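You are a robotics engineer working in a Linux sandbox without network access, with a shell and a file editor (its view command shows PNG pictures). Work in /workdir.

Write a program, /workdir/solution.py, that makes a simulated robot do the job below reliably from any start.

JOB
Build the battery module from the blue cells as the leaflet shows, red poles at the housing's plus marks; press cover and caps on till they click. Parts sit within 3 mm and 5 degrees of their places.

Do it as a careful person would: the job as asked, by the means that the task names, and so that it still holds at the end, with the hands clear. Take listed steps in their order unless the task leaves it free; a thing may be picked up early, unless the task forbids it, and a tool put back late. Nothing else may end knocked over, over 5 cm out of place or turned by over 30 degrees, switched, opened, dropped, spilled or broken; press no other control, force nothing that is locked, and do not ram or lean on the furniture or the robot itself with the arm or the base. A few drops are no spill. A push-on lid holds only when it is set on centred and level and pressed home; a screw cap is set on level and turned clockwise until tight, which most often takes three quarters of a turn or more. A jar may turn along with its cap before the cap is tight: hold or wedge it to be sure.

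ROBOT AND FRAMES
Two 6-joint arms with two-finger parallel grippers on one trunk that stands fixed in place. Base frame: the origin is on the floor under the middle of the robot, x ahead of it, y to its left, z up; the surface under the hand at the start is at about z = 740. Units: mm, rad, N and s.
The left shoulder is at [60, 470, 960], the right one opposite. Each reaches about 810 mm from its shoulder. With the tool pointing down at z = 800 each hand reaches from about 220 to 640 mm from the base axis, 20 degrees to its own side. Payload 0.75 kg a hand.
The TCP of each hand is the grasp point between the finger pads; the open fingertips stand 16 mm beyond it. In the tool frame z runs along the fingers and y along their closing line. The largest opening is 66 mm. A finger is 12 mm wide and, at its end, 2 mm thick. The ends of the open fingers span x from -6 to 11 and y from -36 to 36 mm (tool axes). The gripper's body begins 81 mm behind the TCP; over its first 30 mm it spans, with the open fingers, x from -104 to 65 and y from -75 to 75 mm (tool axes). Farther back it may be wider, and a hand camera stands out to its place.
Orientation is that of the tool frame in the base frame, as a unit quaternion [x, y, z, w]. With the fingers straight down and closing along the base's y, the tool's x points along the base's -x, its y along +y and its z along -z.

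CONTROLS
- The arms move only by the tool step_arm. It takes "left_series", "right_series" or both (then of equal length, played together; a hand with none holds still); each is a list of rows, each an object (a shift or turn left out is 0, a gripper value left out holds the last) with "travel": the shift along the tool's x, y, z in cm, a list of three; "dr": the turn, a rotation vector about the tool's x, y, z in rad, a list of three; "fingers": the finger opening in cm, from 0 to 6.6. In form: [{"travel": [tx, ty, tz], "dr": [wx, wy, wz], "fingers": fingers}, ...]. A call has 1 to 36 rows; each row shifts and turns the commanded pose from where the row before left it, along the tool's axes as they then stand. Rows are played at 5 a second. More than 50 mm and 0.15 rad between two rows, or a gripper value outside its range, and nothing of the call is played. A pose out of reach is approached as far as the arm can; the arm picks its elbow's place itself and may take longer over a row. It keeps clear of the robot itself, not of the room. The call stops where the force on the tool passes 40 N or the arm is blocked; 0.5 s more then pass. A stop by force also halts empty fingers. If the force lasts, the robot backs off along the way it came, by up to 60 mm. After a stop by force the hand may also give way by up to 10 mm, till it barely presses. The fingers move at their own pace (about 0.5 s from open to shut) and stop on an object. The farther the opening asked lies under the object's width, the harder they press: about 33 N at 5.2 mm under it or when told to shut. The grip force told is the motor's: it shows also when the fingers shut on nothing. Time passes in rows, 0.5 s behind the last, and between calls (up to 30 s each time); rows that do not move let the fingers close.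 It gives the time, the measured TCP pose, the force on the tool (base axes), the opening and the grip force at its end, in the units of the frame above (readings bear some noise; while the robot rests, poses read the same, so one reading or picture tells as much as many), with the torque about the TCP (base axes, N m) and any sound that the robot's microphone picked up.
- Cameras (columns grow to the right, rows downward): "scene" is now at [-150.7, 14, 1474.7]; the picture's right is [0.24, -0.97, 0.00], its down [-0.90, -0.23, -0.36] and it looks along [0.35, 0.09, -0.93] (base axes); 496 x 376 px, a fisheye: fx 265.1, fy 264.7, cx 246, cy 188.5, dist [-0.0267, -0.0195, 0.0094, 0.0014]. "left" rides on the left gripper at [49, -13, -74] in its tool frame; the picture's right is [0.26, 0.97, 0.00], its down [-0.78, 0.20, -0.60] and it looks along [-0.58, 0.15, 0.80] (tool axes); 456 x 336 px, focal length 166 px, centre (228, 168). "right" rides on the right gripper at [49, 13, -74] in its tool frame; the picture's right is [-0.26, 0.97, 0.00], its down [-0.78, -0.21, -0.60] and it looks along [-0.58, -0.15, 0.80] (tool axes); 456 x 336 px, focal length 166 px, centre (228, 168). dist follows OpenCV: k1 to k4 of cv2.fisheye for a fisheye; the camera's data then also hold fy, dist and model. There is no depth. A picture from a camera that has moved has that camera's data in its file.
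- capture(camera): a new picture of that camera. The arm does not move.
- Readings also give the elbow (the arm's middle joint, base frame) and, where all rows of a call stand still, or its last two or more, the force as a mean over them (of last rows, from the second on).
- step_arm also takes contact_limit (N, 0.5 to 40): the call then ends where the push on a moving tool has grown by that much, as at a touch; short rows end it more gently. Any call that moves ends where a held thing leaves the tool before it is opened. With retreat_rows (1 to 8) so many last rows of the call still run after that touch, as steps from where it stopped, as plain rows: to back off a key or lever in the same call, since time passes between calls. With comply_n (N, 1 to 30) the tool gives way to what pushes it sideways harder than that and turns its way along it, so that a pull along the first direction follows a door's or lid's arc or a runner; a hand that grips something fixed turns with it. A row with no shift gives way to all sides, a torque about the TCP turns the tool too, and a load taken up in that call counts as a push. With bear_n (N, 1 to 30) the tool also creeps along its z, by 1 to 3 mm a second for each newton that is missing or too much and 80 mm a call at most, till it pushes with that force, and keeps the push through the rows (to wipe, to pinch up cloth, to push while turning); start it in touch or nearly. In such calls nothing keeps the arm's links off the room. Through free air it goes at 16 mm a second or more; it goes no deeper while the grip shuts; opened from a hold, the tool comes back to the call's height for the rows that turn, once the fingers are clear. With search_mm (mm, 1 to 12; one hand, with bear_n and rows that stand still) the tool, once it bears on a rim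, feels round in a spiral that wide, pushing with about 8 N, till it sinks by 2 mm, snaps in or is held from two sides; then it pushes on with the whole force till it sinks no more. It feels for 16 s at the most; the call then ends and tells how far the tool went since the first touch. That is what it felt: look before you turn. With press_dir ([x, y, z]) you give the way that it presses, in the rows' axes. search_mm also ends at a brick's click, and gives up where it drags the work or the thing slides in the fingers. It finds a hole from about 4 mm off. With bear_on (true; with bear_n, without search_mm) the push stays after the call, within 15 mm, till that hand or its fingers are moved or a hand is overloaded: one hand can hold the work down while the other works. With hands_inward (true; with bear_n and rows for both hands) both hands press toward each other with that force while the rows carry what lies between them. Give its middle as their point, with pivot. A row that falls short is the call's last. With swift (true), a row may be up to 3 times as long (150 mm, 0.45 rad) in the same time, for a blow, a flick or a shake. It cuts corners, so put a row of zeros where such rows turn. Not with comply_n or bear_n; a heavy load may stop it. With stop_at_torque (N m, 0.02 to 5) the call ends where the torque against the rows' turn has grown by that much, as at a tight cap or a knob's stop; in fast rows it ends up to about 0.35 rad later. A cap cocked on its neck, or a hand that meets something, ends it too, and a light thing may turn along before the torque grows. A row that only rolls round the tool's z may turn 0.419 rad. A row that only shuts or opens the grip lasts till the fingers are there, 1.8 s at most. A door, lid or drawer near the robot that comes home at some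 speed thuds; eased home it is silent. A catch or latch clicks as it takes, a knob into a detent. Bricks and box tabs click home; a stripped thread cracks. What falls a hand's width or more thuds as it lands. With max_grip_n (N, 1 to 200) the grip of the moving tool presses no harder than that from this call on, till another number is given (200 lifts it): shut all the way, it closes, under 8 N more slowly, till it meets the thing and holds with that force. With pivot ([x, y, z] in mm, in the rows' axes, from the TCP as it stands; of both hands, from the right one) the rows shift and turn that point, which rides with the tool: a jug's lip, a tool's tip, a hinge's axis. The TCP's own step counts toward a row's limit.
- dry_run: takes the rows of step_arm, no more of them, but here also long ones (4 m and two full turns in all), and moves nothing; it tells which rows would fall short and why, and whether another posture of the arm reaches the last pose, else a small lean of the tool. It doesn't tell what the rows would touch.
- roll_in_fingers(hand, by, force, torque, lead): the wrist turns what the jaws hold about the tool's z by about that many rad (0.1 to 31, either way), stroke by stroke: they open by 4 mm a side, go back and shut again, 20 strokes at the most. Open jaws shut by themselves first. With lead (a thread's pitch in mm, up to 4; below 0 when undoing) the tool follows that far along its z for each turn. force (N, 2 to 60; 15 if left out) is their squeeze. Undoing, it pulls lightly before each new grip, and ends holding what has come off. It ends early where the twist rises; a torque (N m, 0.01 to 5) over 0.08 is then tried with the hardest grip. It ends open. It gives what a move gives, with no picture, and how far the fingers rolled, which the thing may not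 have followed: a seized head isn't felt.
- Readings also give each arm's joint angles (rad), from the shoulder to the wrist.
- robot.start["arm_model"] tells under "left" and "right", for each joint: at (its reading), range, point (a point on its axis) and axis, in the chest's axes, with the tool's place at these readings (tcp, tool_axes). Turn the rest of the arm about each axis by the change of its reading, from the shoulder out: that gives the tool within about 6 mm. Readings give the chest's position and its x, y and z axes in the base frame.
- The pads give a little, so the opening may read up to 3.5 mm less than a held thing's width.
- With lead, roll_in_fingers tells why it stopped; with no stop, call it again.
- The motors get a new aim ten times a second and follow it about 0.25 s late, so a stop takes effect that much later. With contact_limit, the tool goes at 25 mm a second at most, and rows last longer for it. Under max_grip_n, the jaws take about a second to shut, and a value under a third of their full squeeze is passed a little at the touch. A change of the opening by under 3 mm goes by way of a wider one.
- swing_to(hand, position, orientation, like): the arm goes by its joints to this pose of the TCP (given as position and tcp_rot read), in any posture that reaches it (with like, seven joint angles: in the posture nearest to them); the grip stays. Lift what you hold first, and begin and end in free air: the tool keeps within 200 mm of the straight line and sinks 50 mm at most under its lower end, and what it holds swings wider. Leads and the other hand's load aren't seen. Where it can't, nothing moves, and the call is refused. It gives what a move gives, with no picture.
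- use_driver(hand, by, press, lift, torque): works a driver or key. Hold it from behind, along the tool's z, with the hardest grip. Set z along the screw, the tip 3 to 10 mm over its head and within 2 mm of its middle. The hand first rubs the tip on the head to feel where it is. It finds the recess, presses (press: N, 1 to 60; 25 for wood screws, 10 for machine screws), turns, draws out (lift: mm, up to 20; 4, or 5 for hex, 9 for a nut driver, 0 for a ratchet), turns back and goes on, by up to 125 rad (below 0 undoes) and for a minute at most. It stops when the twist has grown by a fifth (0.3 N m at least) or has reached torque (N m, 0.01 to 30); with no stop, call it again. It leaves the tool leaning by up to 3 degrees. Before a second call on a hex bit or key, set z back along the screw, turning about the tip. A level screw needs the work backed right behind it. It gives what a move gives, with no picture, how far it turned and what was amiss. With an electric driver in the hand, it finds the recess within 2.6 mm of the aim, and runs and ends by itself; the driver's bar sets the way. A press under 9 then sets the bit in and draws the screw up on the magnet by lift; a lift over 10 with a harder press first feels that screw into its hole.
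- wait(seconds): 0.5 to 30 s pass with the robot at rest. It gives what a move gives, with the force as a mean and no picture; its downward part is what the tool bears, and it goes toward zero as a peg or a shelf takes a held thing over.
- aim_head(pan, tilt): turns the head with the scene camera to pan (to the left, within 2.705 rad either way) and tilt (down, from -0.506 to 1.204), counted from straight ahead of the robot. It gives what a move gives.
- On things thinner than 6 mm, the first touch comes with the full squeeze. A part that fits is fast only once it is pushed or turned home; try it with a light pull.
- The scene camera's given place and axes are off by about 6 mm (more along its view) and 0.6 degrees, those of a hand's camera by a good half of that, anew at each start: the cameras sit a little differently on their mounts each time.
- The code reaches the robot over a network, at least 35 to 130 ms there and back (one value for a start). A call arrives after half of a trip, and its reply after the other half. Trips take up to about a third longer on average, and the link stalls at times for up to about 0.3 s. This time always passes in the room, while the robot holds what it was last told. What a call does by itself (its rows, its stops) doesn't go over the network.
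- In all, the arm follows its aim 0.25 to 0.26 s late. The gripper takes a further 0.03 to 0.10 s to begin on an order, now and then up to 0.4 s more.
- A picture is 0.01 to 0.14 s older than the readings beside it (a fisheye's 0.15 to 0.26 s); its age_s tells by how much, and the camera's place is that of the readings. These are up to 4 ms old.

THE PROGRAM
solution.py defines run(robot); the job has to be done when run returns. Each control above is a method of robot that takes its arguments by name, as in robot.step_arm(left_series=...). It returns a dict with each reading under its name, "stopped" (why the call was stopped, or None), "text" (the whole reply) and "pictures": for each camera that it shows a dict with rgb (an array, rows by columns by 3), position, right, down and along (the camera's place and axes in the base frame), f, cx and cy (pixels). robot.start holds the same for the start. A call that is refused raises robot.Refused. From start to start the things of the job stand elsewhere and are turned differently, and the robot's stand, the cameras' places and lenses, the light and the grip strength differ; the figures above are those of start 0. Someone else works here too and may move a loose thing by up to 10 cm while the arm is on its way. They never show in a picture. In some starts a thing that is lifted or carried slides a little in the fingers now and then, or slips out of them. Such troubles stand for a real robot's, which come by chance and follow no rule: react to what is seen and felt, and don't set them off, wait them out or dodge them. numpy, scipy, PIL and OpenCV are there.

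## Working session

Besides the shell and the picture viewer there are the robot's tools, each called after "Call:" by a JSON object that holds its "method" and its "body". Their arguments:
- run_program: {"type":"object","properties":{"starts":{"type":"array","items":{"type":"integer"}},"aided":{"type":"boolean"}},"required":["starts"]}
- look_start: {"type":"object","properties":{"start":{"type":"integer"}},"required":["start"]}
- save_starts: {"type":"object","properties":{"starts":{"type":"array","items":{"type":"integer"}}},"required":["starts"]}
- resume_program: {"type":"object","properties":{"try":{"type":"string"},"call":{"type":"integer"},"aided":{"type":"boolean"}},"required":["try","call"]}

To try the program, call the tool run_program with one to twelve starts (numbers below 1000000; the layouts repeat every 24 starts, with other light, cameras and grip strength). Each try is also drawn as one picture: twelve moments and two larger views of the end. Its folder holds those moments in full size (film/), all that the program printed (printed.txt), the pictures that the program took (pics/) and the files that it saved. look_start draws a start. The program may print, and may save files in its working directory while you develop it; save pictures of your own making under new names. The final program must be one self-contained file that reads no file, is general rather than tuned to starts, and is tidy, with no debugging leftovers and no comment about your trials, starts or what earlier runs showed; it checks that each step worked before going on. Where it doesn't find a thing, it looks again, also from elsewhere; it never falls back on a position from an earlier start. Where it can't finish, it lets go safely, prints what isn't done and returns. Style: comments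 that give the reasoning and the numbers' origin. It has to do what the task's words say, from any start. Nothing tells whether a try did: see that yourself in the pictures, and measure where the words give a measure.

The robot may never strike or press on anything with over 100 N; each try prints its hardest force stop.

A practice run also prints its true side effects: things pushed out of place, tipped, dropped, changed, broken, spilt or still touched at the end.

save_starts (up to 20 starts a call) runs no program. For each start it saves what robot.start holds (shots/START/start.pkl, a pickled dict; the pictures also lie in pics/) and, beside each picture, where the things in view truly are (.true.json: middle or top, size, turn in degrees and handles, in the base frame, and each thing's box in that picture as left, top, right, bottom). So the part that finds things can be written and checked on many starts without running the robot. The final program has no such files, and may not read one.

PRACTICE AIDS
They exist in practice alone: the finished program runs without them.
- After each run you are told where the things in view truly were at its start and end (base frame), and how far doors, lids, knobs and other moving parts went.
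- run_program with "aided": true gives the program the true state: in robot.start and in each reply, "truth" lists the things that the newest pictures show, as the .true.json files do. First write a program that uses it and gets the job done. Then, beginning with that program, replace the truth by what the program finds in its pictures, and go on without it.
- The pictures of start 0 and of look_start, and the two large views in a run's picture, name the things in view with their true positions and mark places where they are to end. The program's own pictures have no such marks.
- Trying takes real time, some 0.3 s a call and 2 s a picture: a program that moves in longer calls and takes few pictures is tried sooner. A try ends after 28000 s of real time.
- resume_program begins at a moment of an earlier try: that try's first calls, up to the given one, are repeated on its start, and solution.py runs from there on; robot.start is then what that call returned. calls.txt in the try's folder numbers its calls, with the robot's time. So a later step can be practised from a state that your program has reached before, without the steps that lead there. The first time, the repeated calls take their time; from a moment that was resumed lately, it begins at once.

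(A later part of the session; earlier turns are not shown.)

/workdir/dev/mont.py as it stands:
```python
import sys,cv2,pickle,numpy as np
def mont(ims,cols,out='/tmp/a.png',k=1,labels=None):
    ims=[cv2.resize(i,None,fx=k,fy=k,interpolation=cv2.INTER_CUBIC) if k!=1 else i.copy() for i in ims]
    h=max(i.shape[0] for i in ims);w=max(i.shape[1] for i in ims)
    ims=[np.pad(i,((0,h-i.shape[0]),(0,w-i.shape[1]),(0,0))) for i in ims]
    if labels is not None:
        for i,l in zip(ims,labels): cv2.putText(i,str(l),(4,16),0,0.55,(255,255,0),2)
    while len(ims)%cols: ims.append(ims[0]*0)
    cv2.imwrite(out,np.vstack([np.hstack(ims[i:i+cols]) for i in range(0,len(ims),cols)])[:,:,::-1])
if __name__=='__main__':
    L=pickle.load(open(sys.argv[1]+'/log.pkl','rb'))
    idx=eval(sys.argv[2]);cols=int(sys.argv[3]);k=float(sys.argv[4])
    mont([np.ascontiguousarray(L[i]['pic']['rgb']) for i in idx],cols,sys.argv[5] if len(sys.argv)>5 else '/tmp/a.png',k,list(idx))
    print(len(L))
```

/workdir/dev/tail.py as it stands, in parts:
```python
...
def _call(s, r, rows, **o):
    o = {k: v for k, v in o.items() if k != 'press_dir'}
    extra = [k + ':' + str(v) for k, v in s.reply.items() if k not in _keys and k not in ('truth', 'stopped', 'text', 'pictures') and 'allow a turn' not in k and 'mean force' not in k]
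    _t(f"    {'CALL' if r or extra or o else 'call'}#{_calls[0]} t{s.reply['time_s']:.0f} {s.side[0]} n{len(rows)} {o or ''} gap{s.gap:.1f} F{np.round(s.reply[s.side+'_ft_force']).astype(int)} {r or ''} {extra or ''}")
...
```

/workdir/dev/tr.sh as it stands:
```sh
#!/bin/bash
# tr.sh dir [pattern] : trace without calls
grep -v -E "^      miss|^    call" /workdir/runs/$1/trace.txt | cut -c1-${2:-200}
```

```bash
cd /workdir; dev/tr.sh 018_start128 210 | awk '/LEG carrier/{f=1} f' | head -90
```

```text
 LEG carrier [333. -62. 750.] up1.00 left cost 12.1 home False stop [303. 387.] rough False w58.4 lean 13
    look#41 carrier held=False ok=True pres 0.56 agree 0.00/0.67 d [-10.6  27.4   0.1] [ 2.9 -1.3 -0. ] true [  92. -183.    3.] yaw -1 tilt 0 err [30.2  0.3 -0.2]
Setback: the carrier lies otherwise than was thought
 LEG carrier [306. -72. 749.] up1.00 right cost 5.6 home True stop None rough False w58.4 lean 29
    look#42 carrier held=False ok=True pres 0.84 agree 0.54 d [-0.   0.4  0.5] [ 0.5  1.3 -0.1] true [  92. -183.    3.] yaw -1 tilt 0 err [30.1 -0.   0.3]
    look#43 carrier held=True ok=True pres 0.66 agree 0.45 d [ 1.8 -0.3  0.4] [-0.5 -0.3  0. ] true [  91. -181.   47.] yaw -1 tilt 0 err [29.1 -1.5  1.1]
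    look#44 carrier held=True ok=True pres 0.52 agree 0.37 d [ 0.2  0.  -0. ] [-0.2  0.   0.1] true [ 31.   1. 128.] yaw 0 tilt 0 err [-29.8   0.2   0.5]
   down [1.7 0.5 6.3]
    look#45 carrier held=True ok=False pres 0.52 agree 0.09 d [0. 0. 0.] [0. 0. 0.] true [ 29.   1. 108.] yaw 0 tilt 3 err [-29.8   0.6   1.3]
Setback: the carrier doesn't sit in the hand as it should
    look#46 carrier held=True ok=False pres 0.73 agree 0.12 d [0. 0. 0.] [0. 0. 0.] true [434. -64.  47.] yaw 55 tilt 3 err [-17.6 -23.6   1.3]
    look#47 carrier held=False ok=False pres 0.66 agree 0.14 d [0. 0. 0.] [0. 0. 0.] true [431. -63.  14.] yaw 55 tilt 14 err [-14.8 -24.4   0.5]
Setback: the carrier did not stay where it was put
SEARCHED carrier [ 403.5 -365.7  760.2] -> [([425.0, -382.0, 747.0], np.float64(-0.98))]  true [431. -63.  14.] yaw 55 tilt 14 err [  1.3  -3.2 -12.6]
 LEG carrier [ 425. -382.  747.] up-0.98 right cost 32.4 home False stop None rough True w59 lean 31
    look#48 carrier held=False ok=True pres 0.82 agree 0.84 d [ 1.  -0.4  1.2] [-3.8  0.9  0.5] true [431. -63.  14.] yaw 55 tilt 14 err [  2.3  -2.6 -13.8]
    look#49 carrier held=True ok=False pres 0.16 agree 0.08 d [0. 0. 0.] [0. 0. 0.] true [428. -60.  42.] yaw 57 tilt 28 err [-7.3  1.3 -1.8]
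Setback: the carrier doesn't sit in the hand as it should
    look#50 carrier held=True ok=False pres -0.48 agree 0.02/0.02/0.01 d [0. 0. 0.] [0. 0. 0.] true [446. -87. 159.] yaw 67 tilt 120 err [ -2.  -14.    0.7]
    look#51 carrier held=False ok=False pres -0.54 agree 0.01/0.03/0.07 d [0. 0. 0.] [0. 0. 0.] true [ 422. -128.   -2.] yaw 59 tilt 162 err [ 21.1  27.2 115.7]
Setback: the carrier did not stay where it was put
SEARCHED carrier [ 390.4 -392.7  859.4] -> [([362.0, -372.0, 761.0], np.float64(1.0))]  true [ 422. -128.   -2.] yaw 59 tilt 162 err [ 0.2 -1.3 16.9]
 LEG carrier [ 362. -372.  761.] up1.00 right cost 6.7 home True stop None rough False w58.4 lean 29
    look#52 carrier held=False ok=True pres 0.82 agree 0.60/0.58 d [-1.4 -0.3 -2.7] [-17.1   1.7   0.3] true [ 422. -128.   -2.] yaw 59 tilt 162 err [ 2.7 -1.6 13.7]
Setback: the carrier lies otherwise than was thought
 LEG carrier [ 361. -375.  757.] up0.95 right cost 17.2 home False stop [ 352. -370.] rough True w59 lean 18
    look#53 carrier held=False ok=True pres 0.91 agree 0.71 d [ 0.7  0.1 -0.2] [ 0.4 -0.1 -0. ] true [ 422. -128.   -2.] yaw 59 tilt 162 err [ 2.3 -2.2 13.5]
    look#54 carrier held=True ok=True pres 0.91 agree 0.07/0.60 d [9.4 0.7 4. ] [   8.    -0.2 -178.7] true [ 427. -140.   43.] yaw 74 tilt 162 err [ 3.  -1.6 13.2]
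    look#55 carrier held=True ok=True pres 0.85 agree 0.51 d [-0.1  0.  -0.2] [-0.1 -0.1  0. ] true [ 420. -140.   33.] yaw 19 tilt 179 err [-0.4 -0.2 13.7]
    look#56 carrier held=False ok=True pres 0.86 agree 0.49 d [1.1 2.1 2.1] [ 8.7 -0.9 -0.6] true [ 421. -141.   -2.] yaw 18 tilt 162 err [-1.8  2.7  7.9]
 LEG carrier [ 353. -369.  752.] up0.99 right cost 11.3 home True stop None rough False w58.4 lean 23
    look#57 carrier held=False ok=True pres 0.86 agree 0.65 d [-0.6  1.1  4.9] [ 7.5  0.5 -0.2] true [ 421. -141.   -2.] yaw 18 tilt 162 err [-1.5  3.8 12.6]
    look#58 carrier held=True ok=True pres 0.74 agree 0.56 d [-0.2 -0.   1.1] [2.1 0.4 0.1] true [ 420. -140.   42.] yaw 17 tilt 162 err [-1.   3.7 13.3]
    look#59 carrier held=True ok=True pres 0.50 agree 0.54 d [ 0.   0.  -0.4] [ 0.1 -0.3  0. ] true [  1.   1. 111.] yaw 0 tilt 180 err [-0.6 -0.2 14.5]
   down [ 3.4  4.4 15.5]
    look#60 carrier held=True ok=True pres 0.44 agree 0.57 d [ 0.1  0.  -1.2] [ 0.2 -1.3  0. ] true [ -4.   3. 103.] yaw 0 tilt 179 err [-0.7  0.1 14.3]
   held misfit 4.95
    look#61 carrier held=True ok=True pres 0.46 agree 0.59 d [ 0.  -0.1 -0.2] [-0.1 -0.1  0. ] true [ -4.   3. 113.] yaw 0 tilt 179 err [-0.7 -0.1 13.9]
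   down [ 2.6  3.3 16.2]
    CALL#237 t575 r n1 {'bear_n': 8, 'search_mm': 4} gap56.9 F[-11  -8   8]  ['the right tool went since the first touch:[1.6, 0.6, -0.3]']
   searched [ 5.6  4.1 15.8]
    look#62 carrier held=True ok=True pres 0.41 agree 0.54 d [ 0.1  0.1 -1.4] [ 0.1 -1.8  0. ] true [ -4.   6. 103.] yaw -1 tilt 179 err [-0.4 -0.7 14.5]
   held misfit 4.97
    look#63 carrier held=True ok=True pres 0.47 agree 0.56 d [-0.  -0.1 -0.2] [ 0.1 -0.   0. ] true [ -6.   1. 107.] yaw 0 tilt 179 err [-0.5  0.1 15.2]
   down [-0.6  7.8 15.3]
    CALL#243 t598 r n1 {'bear_n': 8, 'search_mm': 4} gap56.9 F[-9 -7  9]  ['the right tool went since the first touch:[1.7, 1.1, -0.2]']
   searched [ 2.1  8.6 15. ]
    look#64 carrier held=True ok=True pres 0.43 agree 0.53 d [ 0.1  0.1 -0.4] [ 0.3 -0.9 -0.1] true [ -9.   2. 103.] yaw 0 tilt 180 err [-0.1  0.2 14.6]
   held misfit 4.98
    look#65 carrier held=True ok=True pres 0.47 agree 0.54 d [-0.1 -0.   0.2] [-0.   0.2  0. ] true [-10.   1. 107.] yaw 0 tilt 180 err [ 0.1 -0.2 14.3]
   down [-2.   8.8 15.8]
    CALL#249 t621 r n1 {'bear_n': 8, 'search_mm': 4} gap56.9 F[ 2  1 10]  ['the right tool went since the first touch:[0.9, 1.9, -0.4]']
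   searched [-0.7 10.7 15. ]
    look#66 carrier held=True ok=True pres 0.47 agree 0.55 d [ 0.1  0.1 -0.5] [ 0.  -1.1 -0. ] true [-10.   0. 103.] yaw 0 tilt 180 err [-0.6 -0.4 14.5]
   held misfit 4.93
    look#67 carrier held=True ok=True pres 0.48 agree 0.57 d [ 0. -0.  0.] [-0.1  0.1  0. ] true [-10.   0. 109.] yaw 0 tilt 180 err [-0.5  0.3 14.1]
   down [-0.3  9.2 16.1]
    CALL#255 t644 r n1 {'bear_n': 8, 'search_mm': 4} gap56.9 F[ 5  2 11]  ['the right tool went since the first touch:[1.0, 1.1, -0.2]']
   searched [ 2.4 10.1 15. ]
    look#68 carrier held=True ok=True pres 0.44 agree 0.51 d [ 0.1  0.  -0.5] [ 0.3 -0.9  0. ] true [-11.   2. 103.] yaw -1 tilt 179 err [ 0.   0.2 14.5]
   held misfit 4.96
Setback: the carrier does not go into its place
    look#69 carrier held=True ok=True pres 0.67 agree 0.57 d [-0.1 -0.   0.3] [ 0.3  0.1 -0. ] true [ 109. -144.   63.] yaw 25 tilt 165 err [ 3.2  0.2 14.3]
    look#70 carrier held=False ok=True pres 0.86 agree 0.01/0.58 d [ -6.5   6.9 -20.3] [24.6 14.7 -0.1] true [ 112. -149.   -2.] yaw 27 tilt 162 err [-2.8  4.4 15. ]
 LEG carrier [344. -59. 759.] up0.95 left cost 12.0 home False stop [625. 415.] rough False w58.4 lean 29
    look#71 carrier held=False ok=True pres 0.87 agree 0.62 d [-0.1 -0.4 -1.1] [-0.8 -0.8  0.1] true [ 112. -149.   -2.] yaw 27 tilt 162 err [-2.5  4.5 13.8]
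    look#72 carrier held=True ok=True pres 0.83 agree 0.52 d [-0.4 -0.  -0.7] [0.5 0.6 0.2] true [ 113. -149.   40.] yaw 27 tilt 162 err [-3.1  3.9 13.2]
    look#73 carrier held=True ok=True pres 0.42 agree 0.31 d [ 0.5  0.3 -0.3] [-0.   0.4  0. ] true [-366.  142.   32.] yaw -2 tilt 180 err [-0.1  1.3 15.9]
    look#74 carrier held=False ok=False pres 0.53 agree 0.04 d [0. 0. 0.] [0. 0. 0.] true [-363.  148.   -2.] yaw -3 tilt 162 err [ 1.  -3.6 19.5]
Setback: the carrier did not stay where it was put
SEARCHED carrier [629.3 414.2 763. ] -> [([632.0, 416.0, 746.0], np.float64(-0.96))]  true [-363.  148.   -2.] yaw -3 tilt 162 err [-0.6 -0.4  2.8]
 LEG carrier [632. 416. 746.] up-0.96 left cost 37.9 home False stop None rough True w59 lean 17
    look#75 carrier held=False ok=True pres 0.89 agree 0.56 d [ 0.3 -0.2  1.5] [ 1.7 -0.4 -0.3] true [-363.  148.   -2.] yaw -3 tilt 162 err [-0.3  0.5  1.5]
    look#76 carrier held=True ok=True pres 0.70 agree 0.54 d [-0.3  0.1  1.2] [-0.5 -0.3  0.1] true [-363.  149.   40.] yaw -3 tilt 162 err [-0.2  0.6  0.9]
    look#77 carrier held=True ok=False pres -0.27 agree 0.45/0.36 d [0. 0. 0.] [0. 0. 0.] true [-301. -197.  157.] yaw 8 tilt 89 err [0.3 0.1 0.2]
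    look#78 carrier held=False ok=False pres -0.90 agree 0.02/0.00/0.18 d [0. 0. 0.] [0. 0. 0.] true [-309. -184.   91.] yaw -51 tilt 51 err [  7.6 -12.5  22.6]
Setback: the carrier did not stay where it was put
    CALL#303 t768 l n20  gap65.9 F[ 8  0 -2]  ['heard:thud']
SEARCHED carrier [288.9 351.  859.5] -> [] missing 
SEARCHED carrier None -> [] missing 
Setback: no carrier is to be seen
SEARCHED carrier None -> [] missing 
Setback: no carrier is to be seen
SEARCHED carrier None -> [] missing 
Setback: no carrier is to be seen
SEARCHED carrier None -> [] missing 
Setback: no carrier is to be seen
SEARCHED carrier None -> [] missing 
Setback: no carrier is to be seen
SEARCHED carrier None -> [] missing 
```

```bash
cd /workdir; dev/tr.sh 018_start134 190 | awk '/LEG carrier/{f=1} f' | head -70; cat dev/t8.py dev/snap.py
```

```text
 LEG carrier [ 421. -434.  751.] up1.00 right cost 2.4 home True stop None rough False w58.4 lean 12
    CALL#200 t488 r n20  gap66.0 F[ 9  2 -3]  ['stops so far:1, the hardest at 40 N']
    look#52 carrier held=False ok=True pres 0.93 agree 0.88 d [-0.5 -0.1 -1. ] [-1.5  0.4 -0.1] true [444. -12.   3.] yaw -85 tilt 0 err [0.9 0.2 1.3]
    CALL#202 t490 r n7  gap66.0 F[1 0 4]  ['stops so far:1, the hardest at 40 N']
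    CALL#203 t491 r n2  gap57.0 F[2 0 4]  ['stops so far:1, the hardest at 40 N']
    CALL#204 t493 r n7  gap57.0 F[ 1  0 -6]  ['stops so far:1, the hardest at 40 N']
    look#53 carrier held=True ok=True pres 0.91 agree 0.74 d [ 0.   0.  -1.3] [ 0.1 -0.4  0.1] true [444. -11.  47.] yaw -85 tilt 0 err [ 1.3 -0.1  0.8]
    CALL#206 t500 r n27  gap0.0 F[-2 -3 -3] stopped in row 26 (right hand): the held thing left the tool; the commanded pose is now the measured one ['stops so far:1, the hardest at 40 N', '
Setback: stopped in row 26 (right hand): the held thing left the tool; the commanded pose is now the measured one
    CALL#207 t504 r n20  gap66.0 F[ 5 10 -2]  ['stops so far:1, the hardest at 40 N']
    CALL#209 t509 r n22  gap66.0 F[ -8 -13  -2]  ['stops so far:1, the hardest at 40 N']
    CALL#210 t514 r n22  gap66.0 F[-10 -12  -2]  ['stops so far:1, the hardest at 40 N']
    CALL#212 t521 r n30  gap66.0 F[ -8 -11  -2]  ['stops so far:1, the hardest at 40 N']
    CALL#213 t528 r n30  gap66.0 F[-12 -12  -4]  ['stops so far:1, the hardest at 40 N']
    CALL#215 t535 r n29  gap66.0 F[ 5 -1  2]  ['stops so far:1, the hardest at 40 N']
    CALL#216 t540 l n21  gap66.0 F[-5  5 -1]  ['stops so far:1, the hardest at 40 N']
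    CALL#218 t546 l n23  gap66.0 F[-6  9 -3]  ['stops so far:1, the hardest at 40 N']
    CALL#220 t548 l n10  gap66.0 F[10 -5  2]  ['stops so far:1, the hardest at 40 N']
    CALL#222 t551 l n11  gap66.0 F[-11   9  -2]  ['stops so far:1, the hardest at 40 N']
    CALL#224 t554 l n10  gap66.0 F[-17   8  -6]  ['stops so far:1, the hardest at 40 N']
    CALL#226 t560 l n26  gap66.0 F[19 -5  4]  ['stops so far:1, the hardest at 40 N']
    CALL#228 t566 l n23  gap66.0 F[12 -2  1]  ['stops so far:1, the hardest at 40 N']
    CALL#230 t568 l n10  gap66.0 F[10 -1  1]  ['stops so far:1, the hardest at 40 N']
    CALL#232 t576 l n32  gap66.0 F[ 5 -4  2]  ['stops so far:1, the hardest at 40 N']
    CALL#234 t583 l n33  gap66.0 F[4 1 2]  ['stops so far:1, the hardest at 40 N']
    CALL#235 t588 r n22  gap66.0 F[-5 -8 -1]  ['stops so far:1, the hardest at 40 N']
    CALL#237 t594 r n23  gap66.0 F[-6 -8 -2]  ['stops so far:1, the hardest at 40 N']
    CALL#239 t596 r n11  gap66.0 F[ 5  2 -2]  ['stops so far:1, the hardest at 40 N']
    CALL#241 t600 r n12  gap66.0 F[-9 -8 -2]  ['stops so far:1, the hardest at 40 N']
    CALL#243 t602 r n10  gap66.0 F[-14  -6  -5]  ['stops so far:1, the hardest at 40 N']
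    CALL#245 t608 r n26  gap66.0 F[13  4  2]  ['stops so far:1, the hardest at 40 N']
    CALL#247 t614 r n23  gap66.0 F[12  2  1]  ['stops so far:1, the hardest at 40 N']
    CALL#249 t617 r n10  gap66.0 F[8 0 2]  ['stops so far:1, the hardest at 40 N']
    CALL#251 t624 r n32  gap66.0 F[6 5 1]  ['stops so far:1, the hardest at 40 N']
    CALL#253 t634 r n34  gap66.0 F[ 0  0 -3]  ['stops so far:1, the hardest at 40 N']
    CALL#254 t637 l n11  gap66.0 F[-4 -5  0]  ['stops so far:1, the hardest at 40 N']
    CALL#256 t643 l n25  gap66.0 F[-7 -3 -2]  ['stops so far:1, the hardest at 40 N']
    CALL#258 t648 l n22  gap66.0 F[-5 -6 -2]  ['stops so far:1, the hardest at 40 N']
    CALL#259 t653 l n22  gap66.0 F[-6 -7 -1]  ['stops so far:1, the hardest at 40 N']
 DOUBT carrier [338.3 697.  735.6] 0.09 -0.17
SEARCHED carrier [430.2   4.4   0. ] -> [] missing true [15.  0. 55.] yaw 0 tilt 0 err [ 0.8  0.2 -0.3]
    CALL#261 t662 l n25  gap66.0 F[-7  8 -2]  ['stops so far:1, the hardest at 40 N']
    CALL#263 t667 l n23  gap66.0 F[-6  9 -2]  ['stops so far:1, the hardest at 40 N']
    CALL#265 t670 l n10  gap66.0 F[12 -6  2]  ['stops so far:1, the hardest at 40 N']
    CALL#267 t673 l n11  gap66.0 F[-11   8  -2]  ['stops so far:1, the hardest at 40 N']
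    CALL#269 t676 l n10  gap66.0 F[-3  2 -1]  ['stops so far:1, the hardest at 40 N']
    CALL#271 t682 l n26  gap66.0 F[20 -5  4]  ['stops so far:1, the hardest at 40 N']
    CALL#273 t687 l n23  gap66.0 F[16 -1  4]  ['stops so far:1, the hardest at 40 N']
    CALL#275 t690 l n10  gap66.0 F[9 0 1]  ['stops so far:1, the hardest at 40 N']
    CALL#277 t697 l n32  gap66.0 F[ 5 -5  0]  ['stops so far:1, the hardest at 40 N']
    CALL#279 t704 l n33  gap66.0 F[ 2  0 -1]  ['stops so far:1, the hardest at 40 N']
    CALL#280 t710 r n22  gap66.0 F[-6 -7 -1]  ['stops so far:1, the hardest at 40 N']
    CALL#282 t715 r n23  gap66.0 F[-5 -9 -2]  ['stops so far:1, the hardest at 40 N']
    CALL#284 t718 r n11  gap66.0 F[-1 -1 -4]  ['stops so far:1, the hardest at 40 N']
    CALL#286 t721 r n12  gap66.0 F[-6 -5  0]  ['stops so far:1, the hardest at 40 N']
    CALL#288 t724 r n10  gap66.0 F[-14  -7  -4]  ['stops so far:1, the hardest at 40 N']
    CALL#290 t730 r n26  gap66.0 F[16  4  3]  ['stops so far:1, the hardest at 40 N']
    CALL#292 t735 r n23  gap66.0 F[11  1  0]  ['stops so far:1, the hardest at 40 N']
    CALL#294 t738 r n10  gap66.0 F[9 0 0]  ['stops so far:1, the hardest at 40 N']
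    CALL#296 t745 r n32  gap66.0 F[6 6 1]  ['stops so far:1, the hardest at 40 N']
SEARCHED carrier None -> [] missing true [15.  0. 55.] yaw 0 tilt 0 err [ 0.8  0.1 -0.3]
Setback: no carrier is to be seen
    CALL#298 t756 r n34  gap66.0 F[ 0  0 -4]  ['stops so far:1, the hardest at 40 N']
    CALL#299 t760 l n21  gap66.0 F[-6  6 -2]  ['stops so far:1, the hardest at 40 N']
    CALL#301 t766 l n23  gap66.0 F[-8 10 -2]  ['stops so far:1, the hardest at 40 N']
    CALL#303 t769 l n11  gap66.0 F[13 -5  1]  ['stops so far:1, the hardest at 40 N']
    CALL#305 t772 l n11  gap66.0 F[-5  5  1]  ['stops so far:1, the hardest at 40 N']
    CALL#307 t775 l n10  gap66.0 F[-12   5  -3]  ['stops so far:1, the hardest at 40 N']
    CALL#309 t781 l n26  gap66.0 F[19 -5  5]  ['stops so far:1, the hardest at 40 N']
    CALL#311 t786 l n23  gap66.0 F[13 -2  2]  ['stops so far:1, the hardest at 40 N']
from pics import *
from mont import mont
import sys
run,n,call=sys.argv[1],int(sys.argv[2]),sys.argv[3]
s,w,p,part=load(f'/workdir/runs/{run}/snap{n:03d}.pkl');w.measure(part,p)
L=open(f'/workdir/runs/{run}/trace.txt').read().split('\n');i=next(i for i,l in enumerate(L) if f'#{call} t' in l)
q=np.array(ast.literal_eval(re.search(r' at (\[.*?\]) aim',L[i+1])[1]));gap=float(re.search(r'gap([\d.]+)',L[i])[1])
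T=w.tool(p.camera,q);P=hand_points(gap);rel=w.relief(part);W=apply(T,P);c=rel.clearance(W)
print(q,strain(q),T.round(2),part.middle)
for k in np.argsort(c)[:12]:print(P[k],W[k],c[k])
for t in w.things:
    if t.kind in FIXTURES:print(t.kind.name,t.pose[:3,3],np.degrees(np.arctan2(t.pose[1,0],t.pose[0,0])))
print([t for t in s['truth'] if 'leaf' in t['name']])
im=cv2.applyColorMap(np.clip(rel.heights*1.5,0,255).astype(np.uint8),cv2.COLORMAP_JET)[...,::-1].copy()
c0=(T[:2,3]-Relief.CORNER).astype(int);im=cv2.resize(im[max(c0[0]-250,0):c0[0]+250,c0[1]-250:c0[1]+250],None,fx=1.5,fy=1.5);o=np.array([max(c0[0]-250,0),c0[1]-250])+Relief.CORNER
for x,cc in zip(W,c):cv2.circle(im,tuple(((x[:2]-o)*1.5)[::-1].astype(int)),2,(255,255,255) if cc>8 else (255,0,255),-1)
for f in chain(q)[2:5]:cv2.circle(im,tuple((((SHOULDER[p.camera]+f[:3,3])[:2]-o)*1.5)[::-1].astype(int)),6,(0,0,0),-1);print(SHOULDER[p.camera]+f[:3,3])
mont([im[::-1,::-1],overlay(w,p,1.6)],2)
import pickle,glob
from sol import *
np.set_printoptions(precision=1,suppress=True,linewidth=190)
KIND={k.name:k for k in FIXTURES+PARTS}
NAME = {'blue cell': CELL, 'module housing': HOUSING, 'busbar carrier': CARRIER, 'copper strap': COPPER_STRAP, 'silver strap': SILVER_STRAP, 'busbar cover': COVER, 'red pole cap': RED_CAP, 'black pole cap': BLACK_CAP}
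def world_of(s):
    w=World();w.things=[Thing(KIND[n],p,sl,h,b) for n,p,sl,h,b in s['things']];w.errors={k:v.copy() for k,v in s['errors'].items()};w.mounts=dict(s['mounts']);w.seen_at=dict(s['seen_at']);w.covariance=s['cov'].copy();w.mat=Shape([(s['mat'],MAT)]);return w
def load(f):
    s=pickle.load(open(f,'rb'));w=world_of(s);d=dict(s['data']);d['rgb']=cv2.imdecode(d['rgb'],1)
    pal=Palette();pal.mat,pal.level=s['palette'];p=Picture(s['side'],d,pal,s['reply']);w.place_camera(p)
    return s,w,p,w.things[s['part']]
def error(s,w,p,part):
    c=[t for t in s['truth'] if NAME.get(t['name']) is part.kind]
    if not c: return np.full(3,np.nan),np.full(3,np.nan)
    pose=w.tool(p.camera,p.joints)@part.pose if part.hand else part.pose
    m=apply(inv(w.housing.pose)@pose,part.kind.shape.middle[None])[0]
    H=shift((*s['H']['centre'][:2],746))@turn(Z,s['H']['yaw']*DEG)
    q=apply(inv(H),np.array([t['centre'] for t in c],float));i=np.linalg.norm(q-m,axis=1).argmin()
    return q[i],m-q[i]
def overlay(w,p,k=2,fingers=True):
    im=cv2.resize(p.rgb,None,fx=k,fy=k,interpolation=cv2.INTER_CUBIC);sc=w.scene(p)
    for i in list(range(len(w.things)))+([len(sc)-2,len(sc)-1] if fingers else []):
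        for u in p.project(apply(sc[i][1],p.outline(sc,i)[0])): cv2.circle(im,tuple(np.round(((u+.5)*k-.5)*4).astype(int)),3,(255,255,0) if i<len(w.things) else (255,0,0),-1,cv2.LINE_AA,2)
    return im
```

```bash
cd /workdir; cat > dev/m.py <<'EOF'
import sys,cv2,numpy as np
d=sys.argv[1];ims=[cv2.imread(f'/workdir/runs/{d}/look{int(n):03d}.jpg') for n in sys.argv[2:]]
for im,n in zip(ims,sys.argv[2:]): cv2.putText(im,n,(8,30),0,1,(0,0,255),2)
c=2 if len(ims)<=4 else 3
while len(ims)%c: ims.append(ims[0]*0)
M=np.vstack([np.hstack(ims[i:i+c]) for i in range(0,len(ims),c)]);k=min(1,1500/M.shape[1]);cv2.imwrite('/tmp/m.png',cv2.resize(M,None,fx=k,fy=k,interpolation=cv2.INTER_AREA))
EOF
python3 dev/m.py 018_start128 41 42 43 44
```

```text
(no output)
```

View /tmp/m.png

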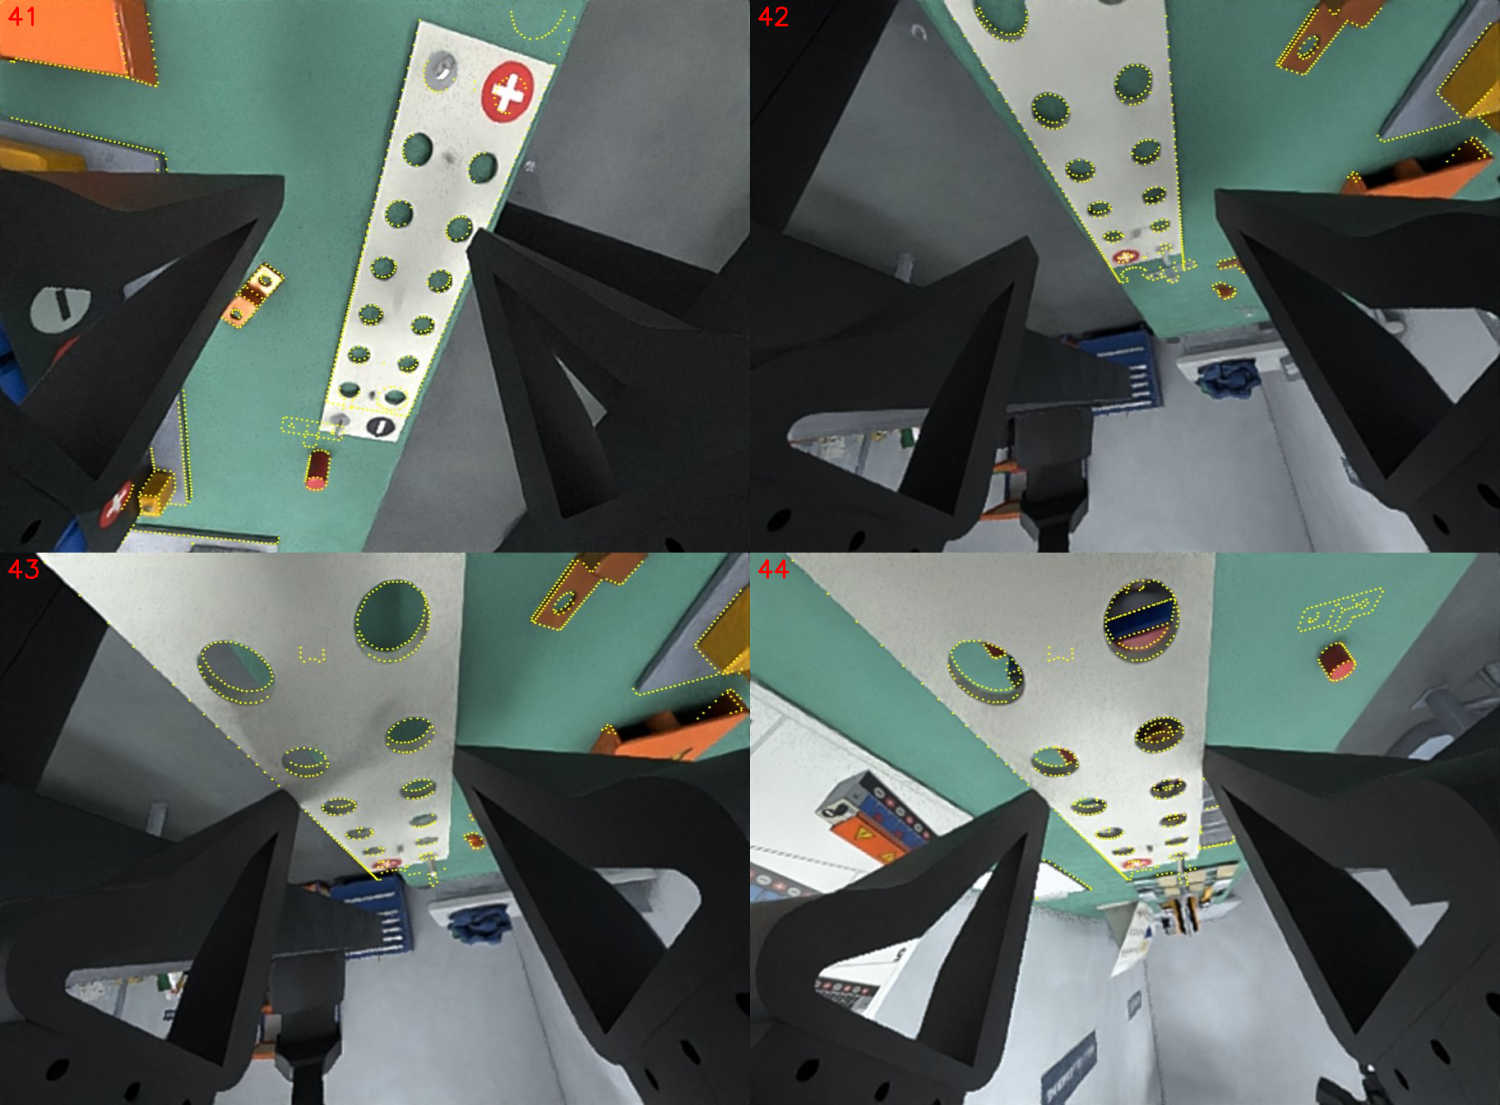

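```bash
cd /workdir; sed -i "s/and 'mean force' not in k\]/and 'mean force' not in k and 'stops so far' not in k]/" dev/tail.py; sed -i 's/^grep -v -E "^      miss|^    call"/grep -v -E "^      miss|^    call|\\]  \\[.stops so far:[^,]*, the hardest at [0-9]* N.\\]$"/' dev/tr.sh; dev/tr.sh 018_start134 200 | awk '/LEG carrier/{exit} 1' | grep -v -E "held misfit|   down|   misfit" | grep -B7 -A7 -E "Setback|UNEXP" | cut -c1-190 | head -70
```

```text
    look#31 cell held=True ok=True pres 1.23 agree 0.83 d [ 0.2 -0.6 -0.5] [-0.5 -0.1  0.2] true [-48.  -1. 168.] yaw 0 tilt 1 err [ 1.   0.6 -1.6]
    look#32 cell held=True ok=True pres 1.42 agree 0.83 d [-0.  -0.4  0.3] [-0.2  0.  -0.1] true [-46.   0. 116.] yaw 0 tilt 0 err [ 0.8  0.1 -1.4]
    look#33 cell held=True ok=True pres 1.15 agree 0.80 d [-0.4  0.1  0.5] [0.1 0.2 0. ] true [-45.   0.  55.] yaw 0 tilt 1 err [ 0.5  0.3 -0.8]
    look#34 cell held=False ok=True pres 0.98 agree 0.84 d [ 0.1 -1.7  1.5] [-1.2 -0.3 -0.6] true [-45.   0.  55.] yaw 0 tilt 0 err [0.6 1.  0.7]
 LEG cell [409. 281. 796.] up1.00 left cost 2.7 home True stop None rough False w56 lean 22
    look#35 cell held=False ok=True pres 0.43 agree 0.81 d [-0.8 -0.3  0.6] [ 0.   0.5 -0.5] true [-270.  -21.   51.] yaw 69 tilt 0 err [0.8 1.  0.2]
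    CALL#146 t369 l n7  gap0.0 F[-4  2  0] stopped in row 7 (left hand): the held thing left the tool; the commanded pose is now the measured one ['stops so far:1, the hardest at 40 N', 'sto
Setback: stopped in row 7 (left hand): the held thing left the tool; the commanded pose is now the measured one
SEARCHED cell [411.2 279.5   0. ] -> [([613.0, 267.0, 790.0], np.float64(1.0)), ([407.0, 281.0, 797.0], np.float64(1.0))]  true [-271.  -23.   51.] yaw 66 tilt 0 err [1.1 1.7 0.7]
 LEG cell [407. 281. 797.] up1.00 left cost 2.6 home True stop None rough False w56 lean 21
    look#36 cell held=False ok=True pres 0.33 agree 0.84 d [-1.3 -1.6  0.6] [-0.5  0.5  0.3] true [-271.  -23.   51.] yaw 66 tilt 0 err [1.8 0.4 1.3]
    look#37 cell held=True ok=True pres 0.58 agree 0.77 d [ 3.7 -0.9 -1.9] [-0.4 -2.2 -0.6] true [-271.  -23.   95.] yaw 66 tilt 0 err [3.2 2.3 0.4]
    look#38 cell held=True ok=True pres 1.18 agree 0.85 d [-4.2  0.  -0.2] [0.  2.7 0.9] true [ 17.  -2. 165.] yaw 1 tilt 3 err [0.2 0.9 0.1]
    look#39 cell held=True ok=True pres 1.32 agree 0.84 d [-0.1  1.1 -0.5] [ 0.7 -0.  -0.2] true [ 14.  -2. 114.] yaw 0 tilt 2 err [ 0.6  1.1 -1.2]
    look#40 cell held=True ok=True pres 1.24 agree 0.83 d [-0.1 -0.8  0.4] [-0.5  0.1 -0.1] true [15.  0. 55.] yaw 0 tilt 1 err [ 0.6  1.3 -0.5]
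```

```bash
cd /workdir; grep -v "^      miss" runs/018_start123/trace.txt | grep -B8 -A1 -E "left the tool" | grep -v Setback| cut -c1-170; echo;  grep -v "^      miss" runs/018_start135/trace.txt | grep -B8 -A4 -E "^Setback" | cut -c1-170; echo; dev/tr.sh 018_start141 170 | grep -B7 -A12 Setback
```

```text
    call#101 t236 l n7  gap65.9 F[ 0  0 -5]  
    look#22 cell held=False ok=True pres 0.72 agree 0.87/0.87 d [-0.9 -0.9  0.4] [-1.1  0.5  0.5] true [45. -0. 55.] yaw 0 tilt 0 err [0.5 0.4 0.1]
   misfit 0.25 [0.7 0.8 0.6]
 LEG cell [389. 457. 797.] up1.00 left cost 0.3 home True stop None rough False w56 lean 1
    call#103 t242 l n19  gap65.9 F[ 1 -1  4]  
    look#23 cell held=False ok=True pres 0.98 agree 0.90 d [ 1.5  0.9 -0.3] [ 0.5 -0.6 -1.3] true [-305.  -90.   51.] yaw 0 tilt 0 err [ 0.6  0.2 -0.6]
    call#105 t244 l n7  gap65.9 F[ 3 -1  3]  
    call#106 t245 l n2  gap57.5 F[ 5 -1  5]  
    CALL#107 t247 l n7  gap0.0 F[-2  0  0] stopped in row 7 (left hand): the held thing left the tool; the commanded pose is now the measured one ['stopped in row 7 (left
    call#108 t252 l n20  gap65.9 F[7 0 0]  
--
    call#112 t263 l n25  gap65.9 F[ 3 -1 -4]  
    call#113 t269 l n25  gap65.9 F[ 4  0 -2]  
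SEARCHED cell [389.4 460.1   0. ] -> [([648.0, 537.0, 790.0], np.float64(1.0)), ([597.0, 338.0, 790.0], np.float64(1.0)), ([389.0, 458.0, 798.0], np.float64(1.0))]  true 
 LEG cell [389. 458. 798.] up1.00 left cost 0.3 home True stop None rough False w56 lean 1
    call#115 t273 l n10  gap65.9 F[1 1 3]  
    look#24 cell held=False ok=True pres 0.77 agree 0.89 d [-4.8 -0.3 -1.3] [-0.1  2.8  0.1] true [-306.  -89.   51.] yaw 0 tilt 0 err [-2.6 -0.9  0.2]
    call#117 t275 l n7  gap65.9 F[3 1 3]  
    call#118 t276 l n2  gap57.5 F[6 0 5]  
    CALL#119 t278 l n7  gap0.0 F[-1  0  0] stopped in row 7 (left hand): the held thing left the tool; the commanded pose is now the measured one ['stopped in row 7 (left
    call#120 t283 l n20  gap65.9 F[ 6 -1  0]  

   misfit 0.39 [-1.   1.  -0.9]
 LEG cell [386. 265. 796.] up1.00 left cost 1.7 home True stop None rough False w56 lean 12
    call#122 t294 l n24  gap66.0 F[ 8 -8 -2]  
    call#123 t299 l n24  gap66.0 F[ 1 -2  5]  
    look#29 cell held=False ok=True pres 1.33 agree 0.91 d [-0.7 -0.5  0.5] [-0.5  0.4 -0. ] true [-163.  -45.   51.] yaw -38 tilt 0 err [-0.5 -0.1 -0.4]
    call#125 t302 l n7  gap66.0 F[0 0 4]  
    call#126 t303 l n2  gap57.6 F[-4  4  3]  
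    call#127 t305 l n7  gap0.0 F[ 0  1 -6]  
Setback: the cell doesn't sit in the hand as it should
    call#128 t311 l n26  gap65.6 F[ 0  0 -5]  
    call#130 t317 l n25  gap65.6 F[-8  4 -1]  
    call#132 t323 l n25  gap65.6 F[ 8 -5  0]  
    call#133 t329 l n25  gap65.6 F[ 8 -6  0]  
--
 LEG cell [599. 547. 754.] up0.00 left cost 7.3 home False stop [329. 234.] rough False w56 lean 45
    call#164 t395 l n16  gap66.0 F[-4 -2  4]  
    look#40 cell held=False ok=True pres 1.74 agree 0.79 d [-0.  -0.4 -0.3] [-0.4  0.3  3. ] true [-443.  170.    7.] yaw 5 tilt 90 err [0.1 0.4 2. ]
    call#166 t398 l n7  gap66.0 F[-16  -6   5]  
    call#167 t399 l n2  gap57.6 F[-16  -7   4]  
    call#168 t401 l n7  gap57.6 F[14  6 -9]  
    look#41 cell held=True ok=True pres 0.95 agree 0.77 d [ 1.2 -0.2 -0.2] [-0.2 -0.9  0.3] true [-442.  170.   52.] yaw 81 tilt 90 err [-0.5  0.4  2.9]
    CALL#170 t404 l n21  gap0.0 F[-14  -6   2] stopped in row 8 (left hand): the held thing left the tool; the commanded pose is now the measured one ['stopped in row 8 (
Setback: stopped in row 8 (left hand): the held thing left the tool; the commanded pose is now the measured one
    call#171 t408 l n18  gap65.6 F[16  3  0]  
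    call#172 t410 l n4  gap65.6 F[ 1  1 -5]  
    call#174 t416 l n25  gap65.6 F[-11  -2  -2]  
    call#176 t423 l n30  gap65.6 F[16  2  2]  
--
    call#262 t618 r n31  gap21.0 F[ 5 -2  4]  
    call#263 t623 l n21  gap15.2 F[-9  2 -3]  
    call#264 t628 l n21  gap15.2 F[-4  9  2]  
    look#72 copper strap held=False ok=True pres 0.92 agree 0.84 d [0.1 0.3 0. ] [-0.2  0.3 -0.4] true [  73. -184.   -1.] yaw 13 tilt 0 err [-0.8  0.2  0. ]
    call#266 t630 l n7  gap15.2 F[1 0 3]  
    call#267 t632 l n2  gap9.0 F[-1  4  4]  
    call#268 t634 l n7  gap9.0 F[ 0  0 -5]  
    look#73 copper strap held=True ok=True pres 0.68 agree 0.74 d [0.1 0.4 0.5] [-4.  -0.1 -0. ] true [  74. -184.   46.] yaw 13 tilt 0 err [-0.8 -1.3 -1.5]
Setback: the copper strap can't be built in as it is held
    call#270 t641 l n30  gap9.0 F[2 0 4]  
    look#74 copper strap held=True ok=True pres 0.81 agree 0.70 d [-0.2  0.2 -0.2] [1.5 0.1 0.2] true [-272.  156.   44.] yaw -55 tilt 4 err [ 1.   0.4 -0.5]
    call#272 t644 l n9  gap9.0 F[-2  1  4]  
    call#273 t645 l n2  gap18.0 F[2 0 4]  

    look#38 cell held=True ok=True pres 1.18 agree 0.84 d [-1.6  0.4 -0.3] [ 0.2  1.1 -0.2] true [ 75.  -0. 115.] yaw 0 tilt 1 err [ 0.8  0.7 -1.4]
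   down [ 1.2 -1.   3.5]
   down [ 1.  -0.2  1.5]
    look#39 cell held=True ok=True pres 1.14 agree 0.79 d [ 0.6 -1.5  1.2] [-0.9 -0.4 -0.1] true [75.  1. 58.] yaw 0 tilt 1 err [ 0.2  1.  -0.5]
   held misfit 1.11
    look#40 cell held=False ok=True pres 0.98 agree 0.85 d [ 0.8 -1.7 -0.6] [-1.6 -0.5 -1.1] true [75. -0. 55.] yaw 0 tilt 0 err [-0.2  2.3  1.9]
   misfit 1.04 [ 1.  -4.8  2.5]
Setback: the cell does not sit in its place
 LEG cell [497.  78. 803.] up1.00 left cost 3.1 home True stop None rough False w56 lean 21
    look#41 cell held=False ok=True pres 0.93 agree 0.80 d [ 0.3 -0.5 -1.2] [-0.4  0.1  0.2] true [75. -0. 55.] yaw 0 tilt 0 err [-0.6  2.5  0.7]
    look#42 cell held=True ok=True pres 1.09 agree 0.83 d [-2.9  1.2 -2.1] [0.8 2.1 0.4] true [74.  1. 99.] yaw 0 tilt 0 err [ 1.4  1.2 -0.9]
    look#43 cell held=True ok=True pres 1.09 agree 0.86 d [1.3 1.9 0.4] [ 1.2 -1.   0.4] true [ 73.  -1. 171.] yaw 0 tilt 3 err [ 1.1  0.9 -1.4]
    look#44 cell held=True ok=True pres 1.14 agree 0.81 d [-0.6  0.5 -0.3] [ 0.3  0.4 -0.1] true [ 74.  -0. 115.] yaw 0 tilt 1 err [ 1.4  0.3 -1. ]
   down [ 2.  -0.4 -0.3]
   down [ 1.3  0.1 -1.2]
    look#45 cell held=True ok=True pres 1.11 agree 0.78 d [ 0.1 -0.5  0.7] [-0.3  0.  -0.6] true [75.  1. 56.] yaw 0 tilt 1 err [ 0.3  0.7 -1. ]
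   held misfit 0.43
    look#46 cell held=False ok=True pres 0.92 agree 0.83 d [ 0.7 -0.8  1.2] [-1.2 -0.4 -0.6] true [75. -0. 55.] yaw 0 tilt 0 err [-0.1  1.5  1.3]
   misfit 0.71 [ 0.4 -2.6  1.8]
 LEG carrier [ 380. -233.  750.] up1.00 right cost 8.2 home False stop [334. -47.] rough False w58.4 lean 1
```

```bash
cd /workdir/dev; cat mont.py | head -14; export OMP_NUM_THREADS=1; python3 t8.py 018_start133 1 46 2>&1 | cut -c1-200 | grep -v -E "^(housing|tray|rack|leaflet|bin|clipboard|\[\{|\[\])"; cp /tmp/m.png /tmp/m1.png; python3 t8.py 018_start143 2 52 2>&1 | cut -c1-200| grep -v -E "^(housing|tray|rack|leaflet|bin|clipboard|\[\{|\[\])"
```

```text
import sys,cv2,pickle,numpy as np
def mont(ims,cols,out='/tmp/a.png',k=1,labels=None):
    ims=[cv2.resize(i,None,fx=k,fy=k,interpolation=cv2.INTER_CUBIC) if k!=1 else i.copy() for i in ims]
    h=max(i.shape[0] for i in ims);w=max(i.shape[1] for i in ims)
    ims=[np.pad(i,((0,h-i.shape[0]),(0,w-i.shape[1]),(0,0))) for i in ims]
    if labels is not None:
        for i,l in zip(ims,labels): cv2.putText(i,str(l),(4,16),0,0.55,(255,255,0),2)
    while len(ims)%cols: ims.append(ims[0]*0)
    cv2.imwrite(out,np.vstack([np.hstack(ims[i:i+cols]) for i in range(0,len(ims),cols)])[:,:,::-1])
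if __name__=='__main__':
    L=pickle.load(open(sys.argv[1]+'/log.pkl','rb'))
    idx=eval(sys.argv[2]);cols=int(sys.argv[3]);k=float(sys.argv[4])
    mont([np.ascontiguousarray(L[i]['pic']['rgb']) for i in idx],cols,sys.argv[5] if len(sys.argv)>5 else '/tmp/a.png',k,list(idx))
    print(len(L))
[-0.7  1.2  0.6  0.   1.  -2.4] 0.7844444444444445 [[  0.   -1.    0.3 573.4]
 [ -1.   -0.1  -0.2  38.2]
 [  0.3  -0.2  -0.9 770. ]
 [  0.    0.    0.    1. ]] [578.2  36.4 749.6]
[-23.3  36.5 -39.7] [527.2  66.8 792.1] 6.0
[  3.5  36.5 -39.7] [528.  41. 799.] 8.0
[-17.   37.5 -98. ] [511.1  74.7 847.9] 8.0
[-17.  50. -98.] [499.   73.6 844.8] 8.0
[-45.  22. -92.] [526.8 101.8 838.9] 8.0
[-25.5  36.5 -53.7] [523.5  72.4 804.6] 9.595085
[-2.  14.9 16.3] [563.2  34.8 750.5] 10.532521
[ 30.3  36.5 -39.7] [528.7  15.1 805.9] 10.874832
[-17.  25. -98.] [523.1  75.9 851. ] 10.996315
[-2.  12.4 16.3] [565.6  35.  751.1] 11.148125
[ 3.5 14.9 16.3] [563.4  29.5 751.9] 11.948556
[-17.  50. -73.] [505.6  67.5 821.5] 12.0
[ 287.6  274.3 1018.7]
[510.2  83.  956.7]
[510.2  83.  956.7]
[-0.6  1.2  0.8 -0.9  0.5  1.4] 0.8199999999999998 [[ -0.2   0.9   0.4 609.8]
 [  0.6   0.4  -0.7  17.2]
 [ -0.8   0.1  -0.6 771.9]
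 [  0.    0.    0.    1. ]] [612.3  13.  744.1]
[ 17.  -62.5 -73. ] [522.   52.3 795.8] 2.0
[ 17. -50. -73.] [533.3  57.4 797.3] 4.0
[ 17. -75. -73.] [510.6  47.2 794.4] 12.0
[  38.6    0.  -170. ] [537.2 157.9 845. ] 12.0
[  45.  -24. -100.] [541.6 103.4 794.6] 12.0
[ 17.  -37.5 -73. ] [544.6  62.6 798.7] 12.0
[  63.  -24. -100.] [538.5 114.1 780.5] 12.0
[  9.  -15.   16.3] [601.    5.1 753.2] 13.240414
[  9.  -12.5  16.3] [603.3   6.2 753.5] 13.525005
[ 10.5 -16.8  12.3] [597.6   8.1 754.3] 14.27779
[ 10.5 -12.9  12.3] [601.1   9.7 754.7] 14.717199
[ 12.  -18.5   8.3] [594.2  11.1 755.3] 15.315167
[ 302.1  290.9 1013.6]
[521.9 128.3 890.1]
[521.9 128.3 890.1]
```

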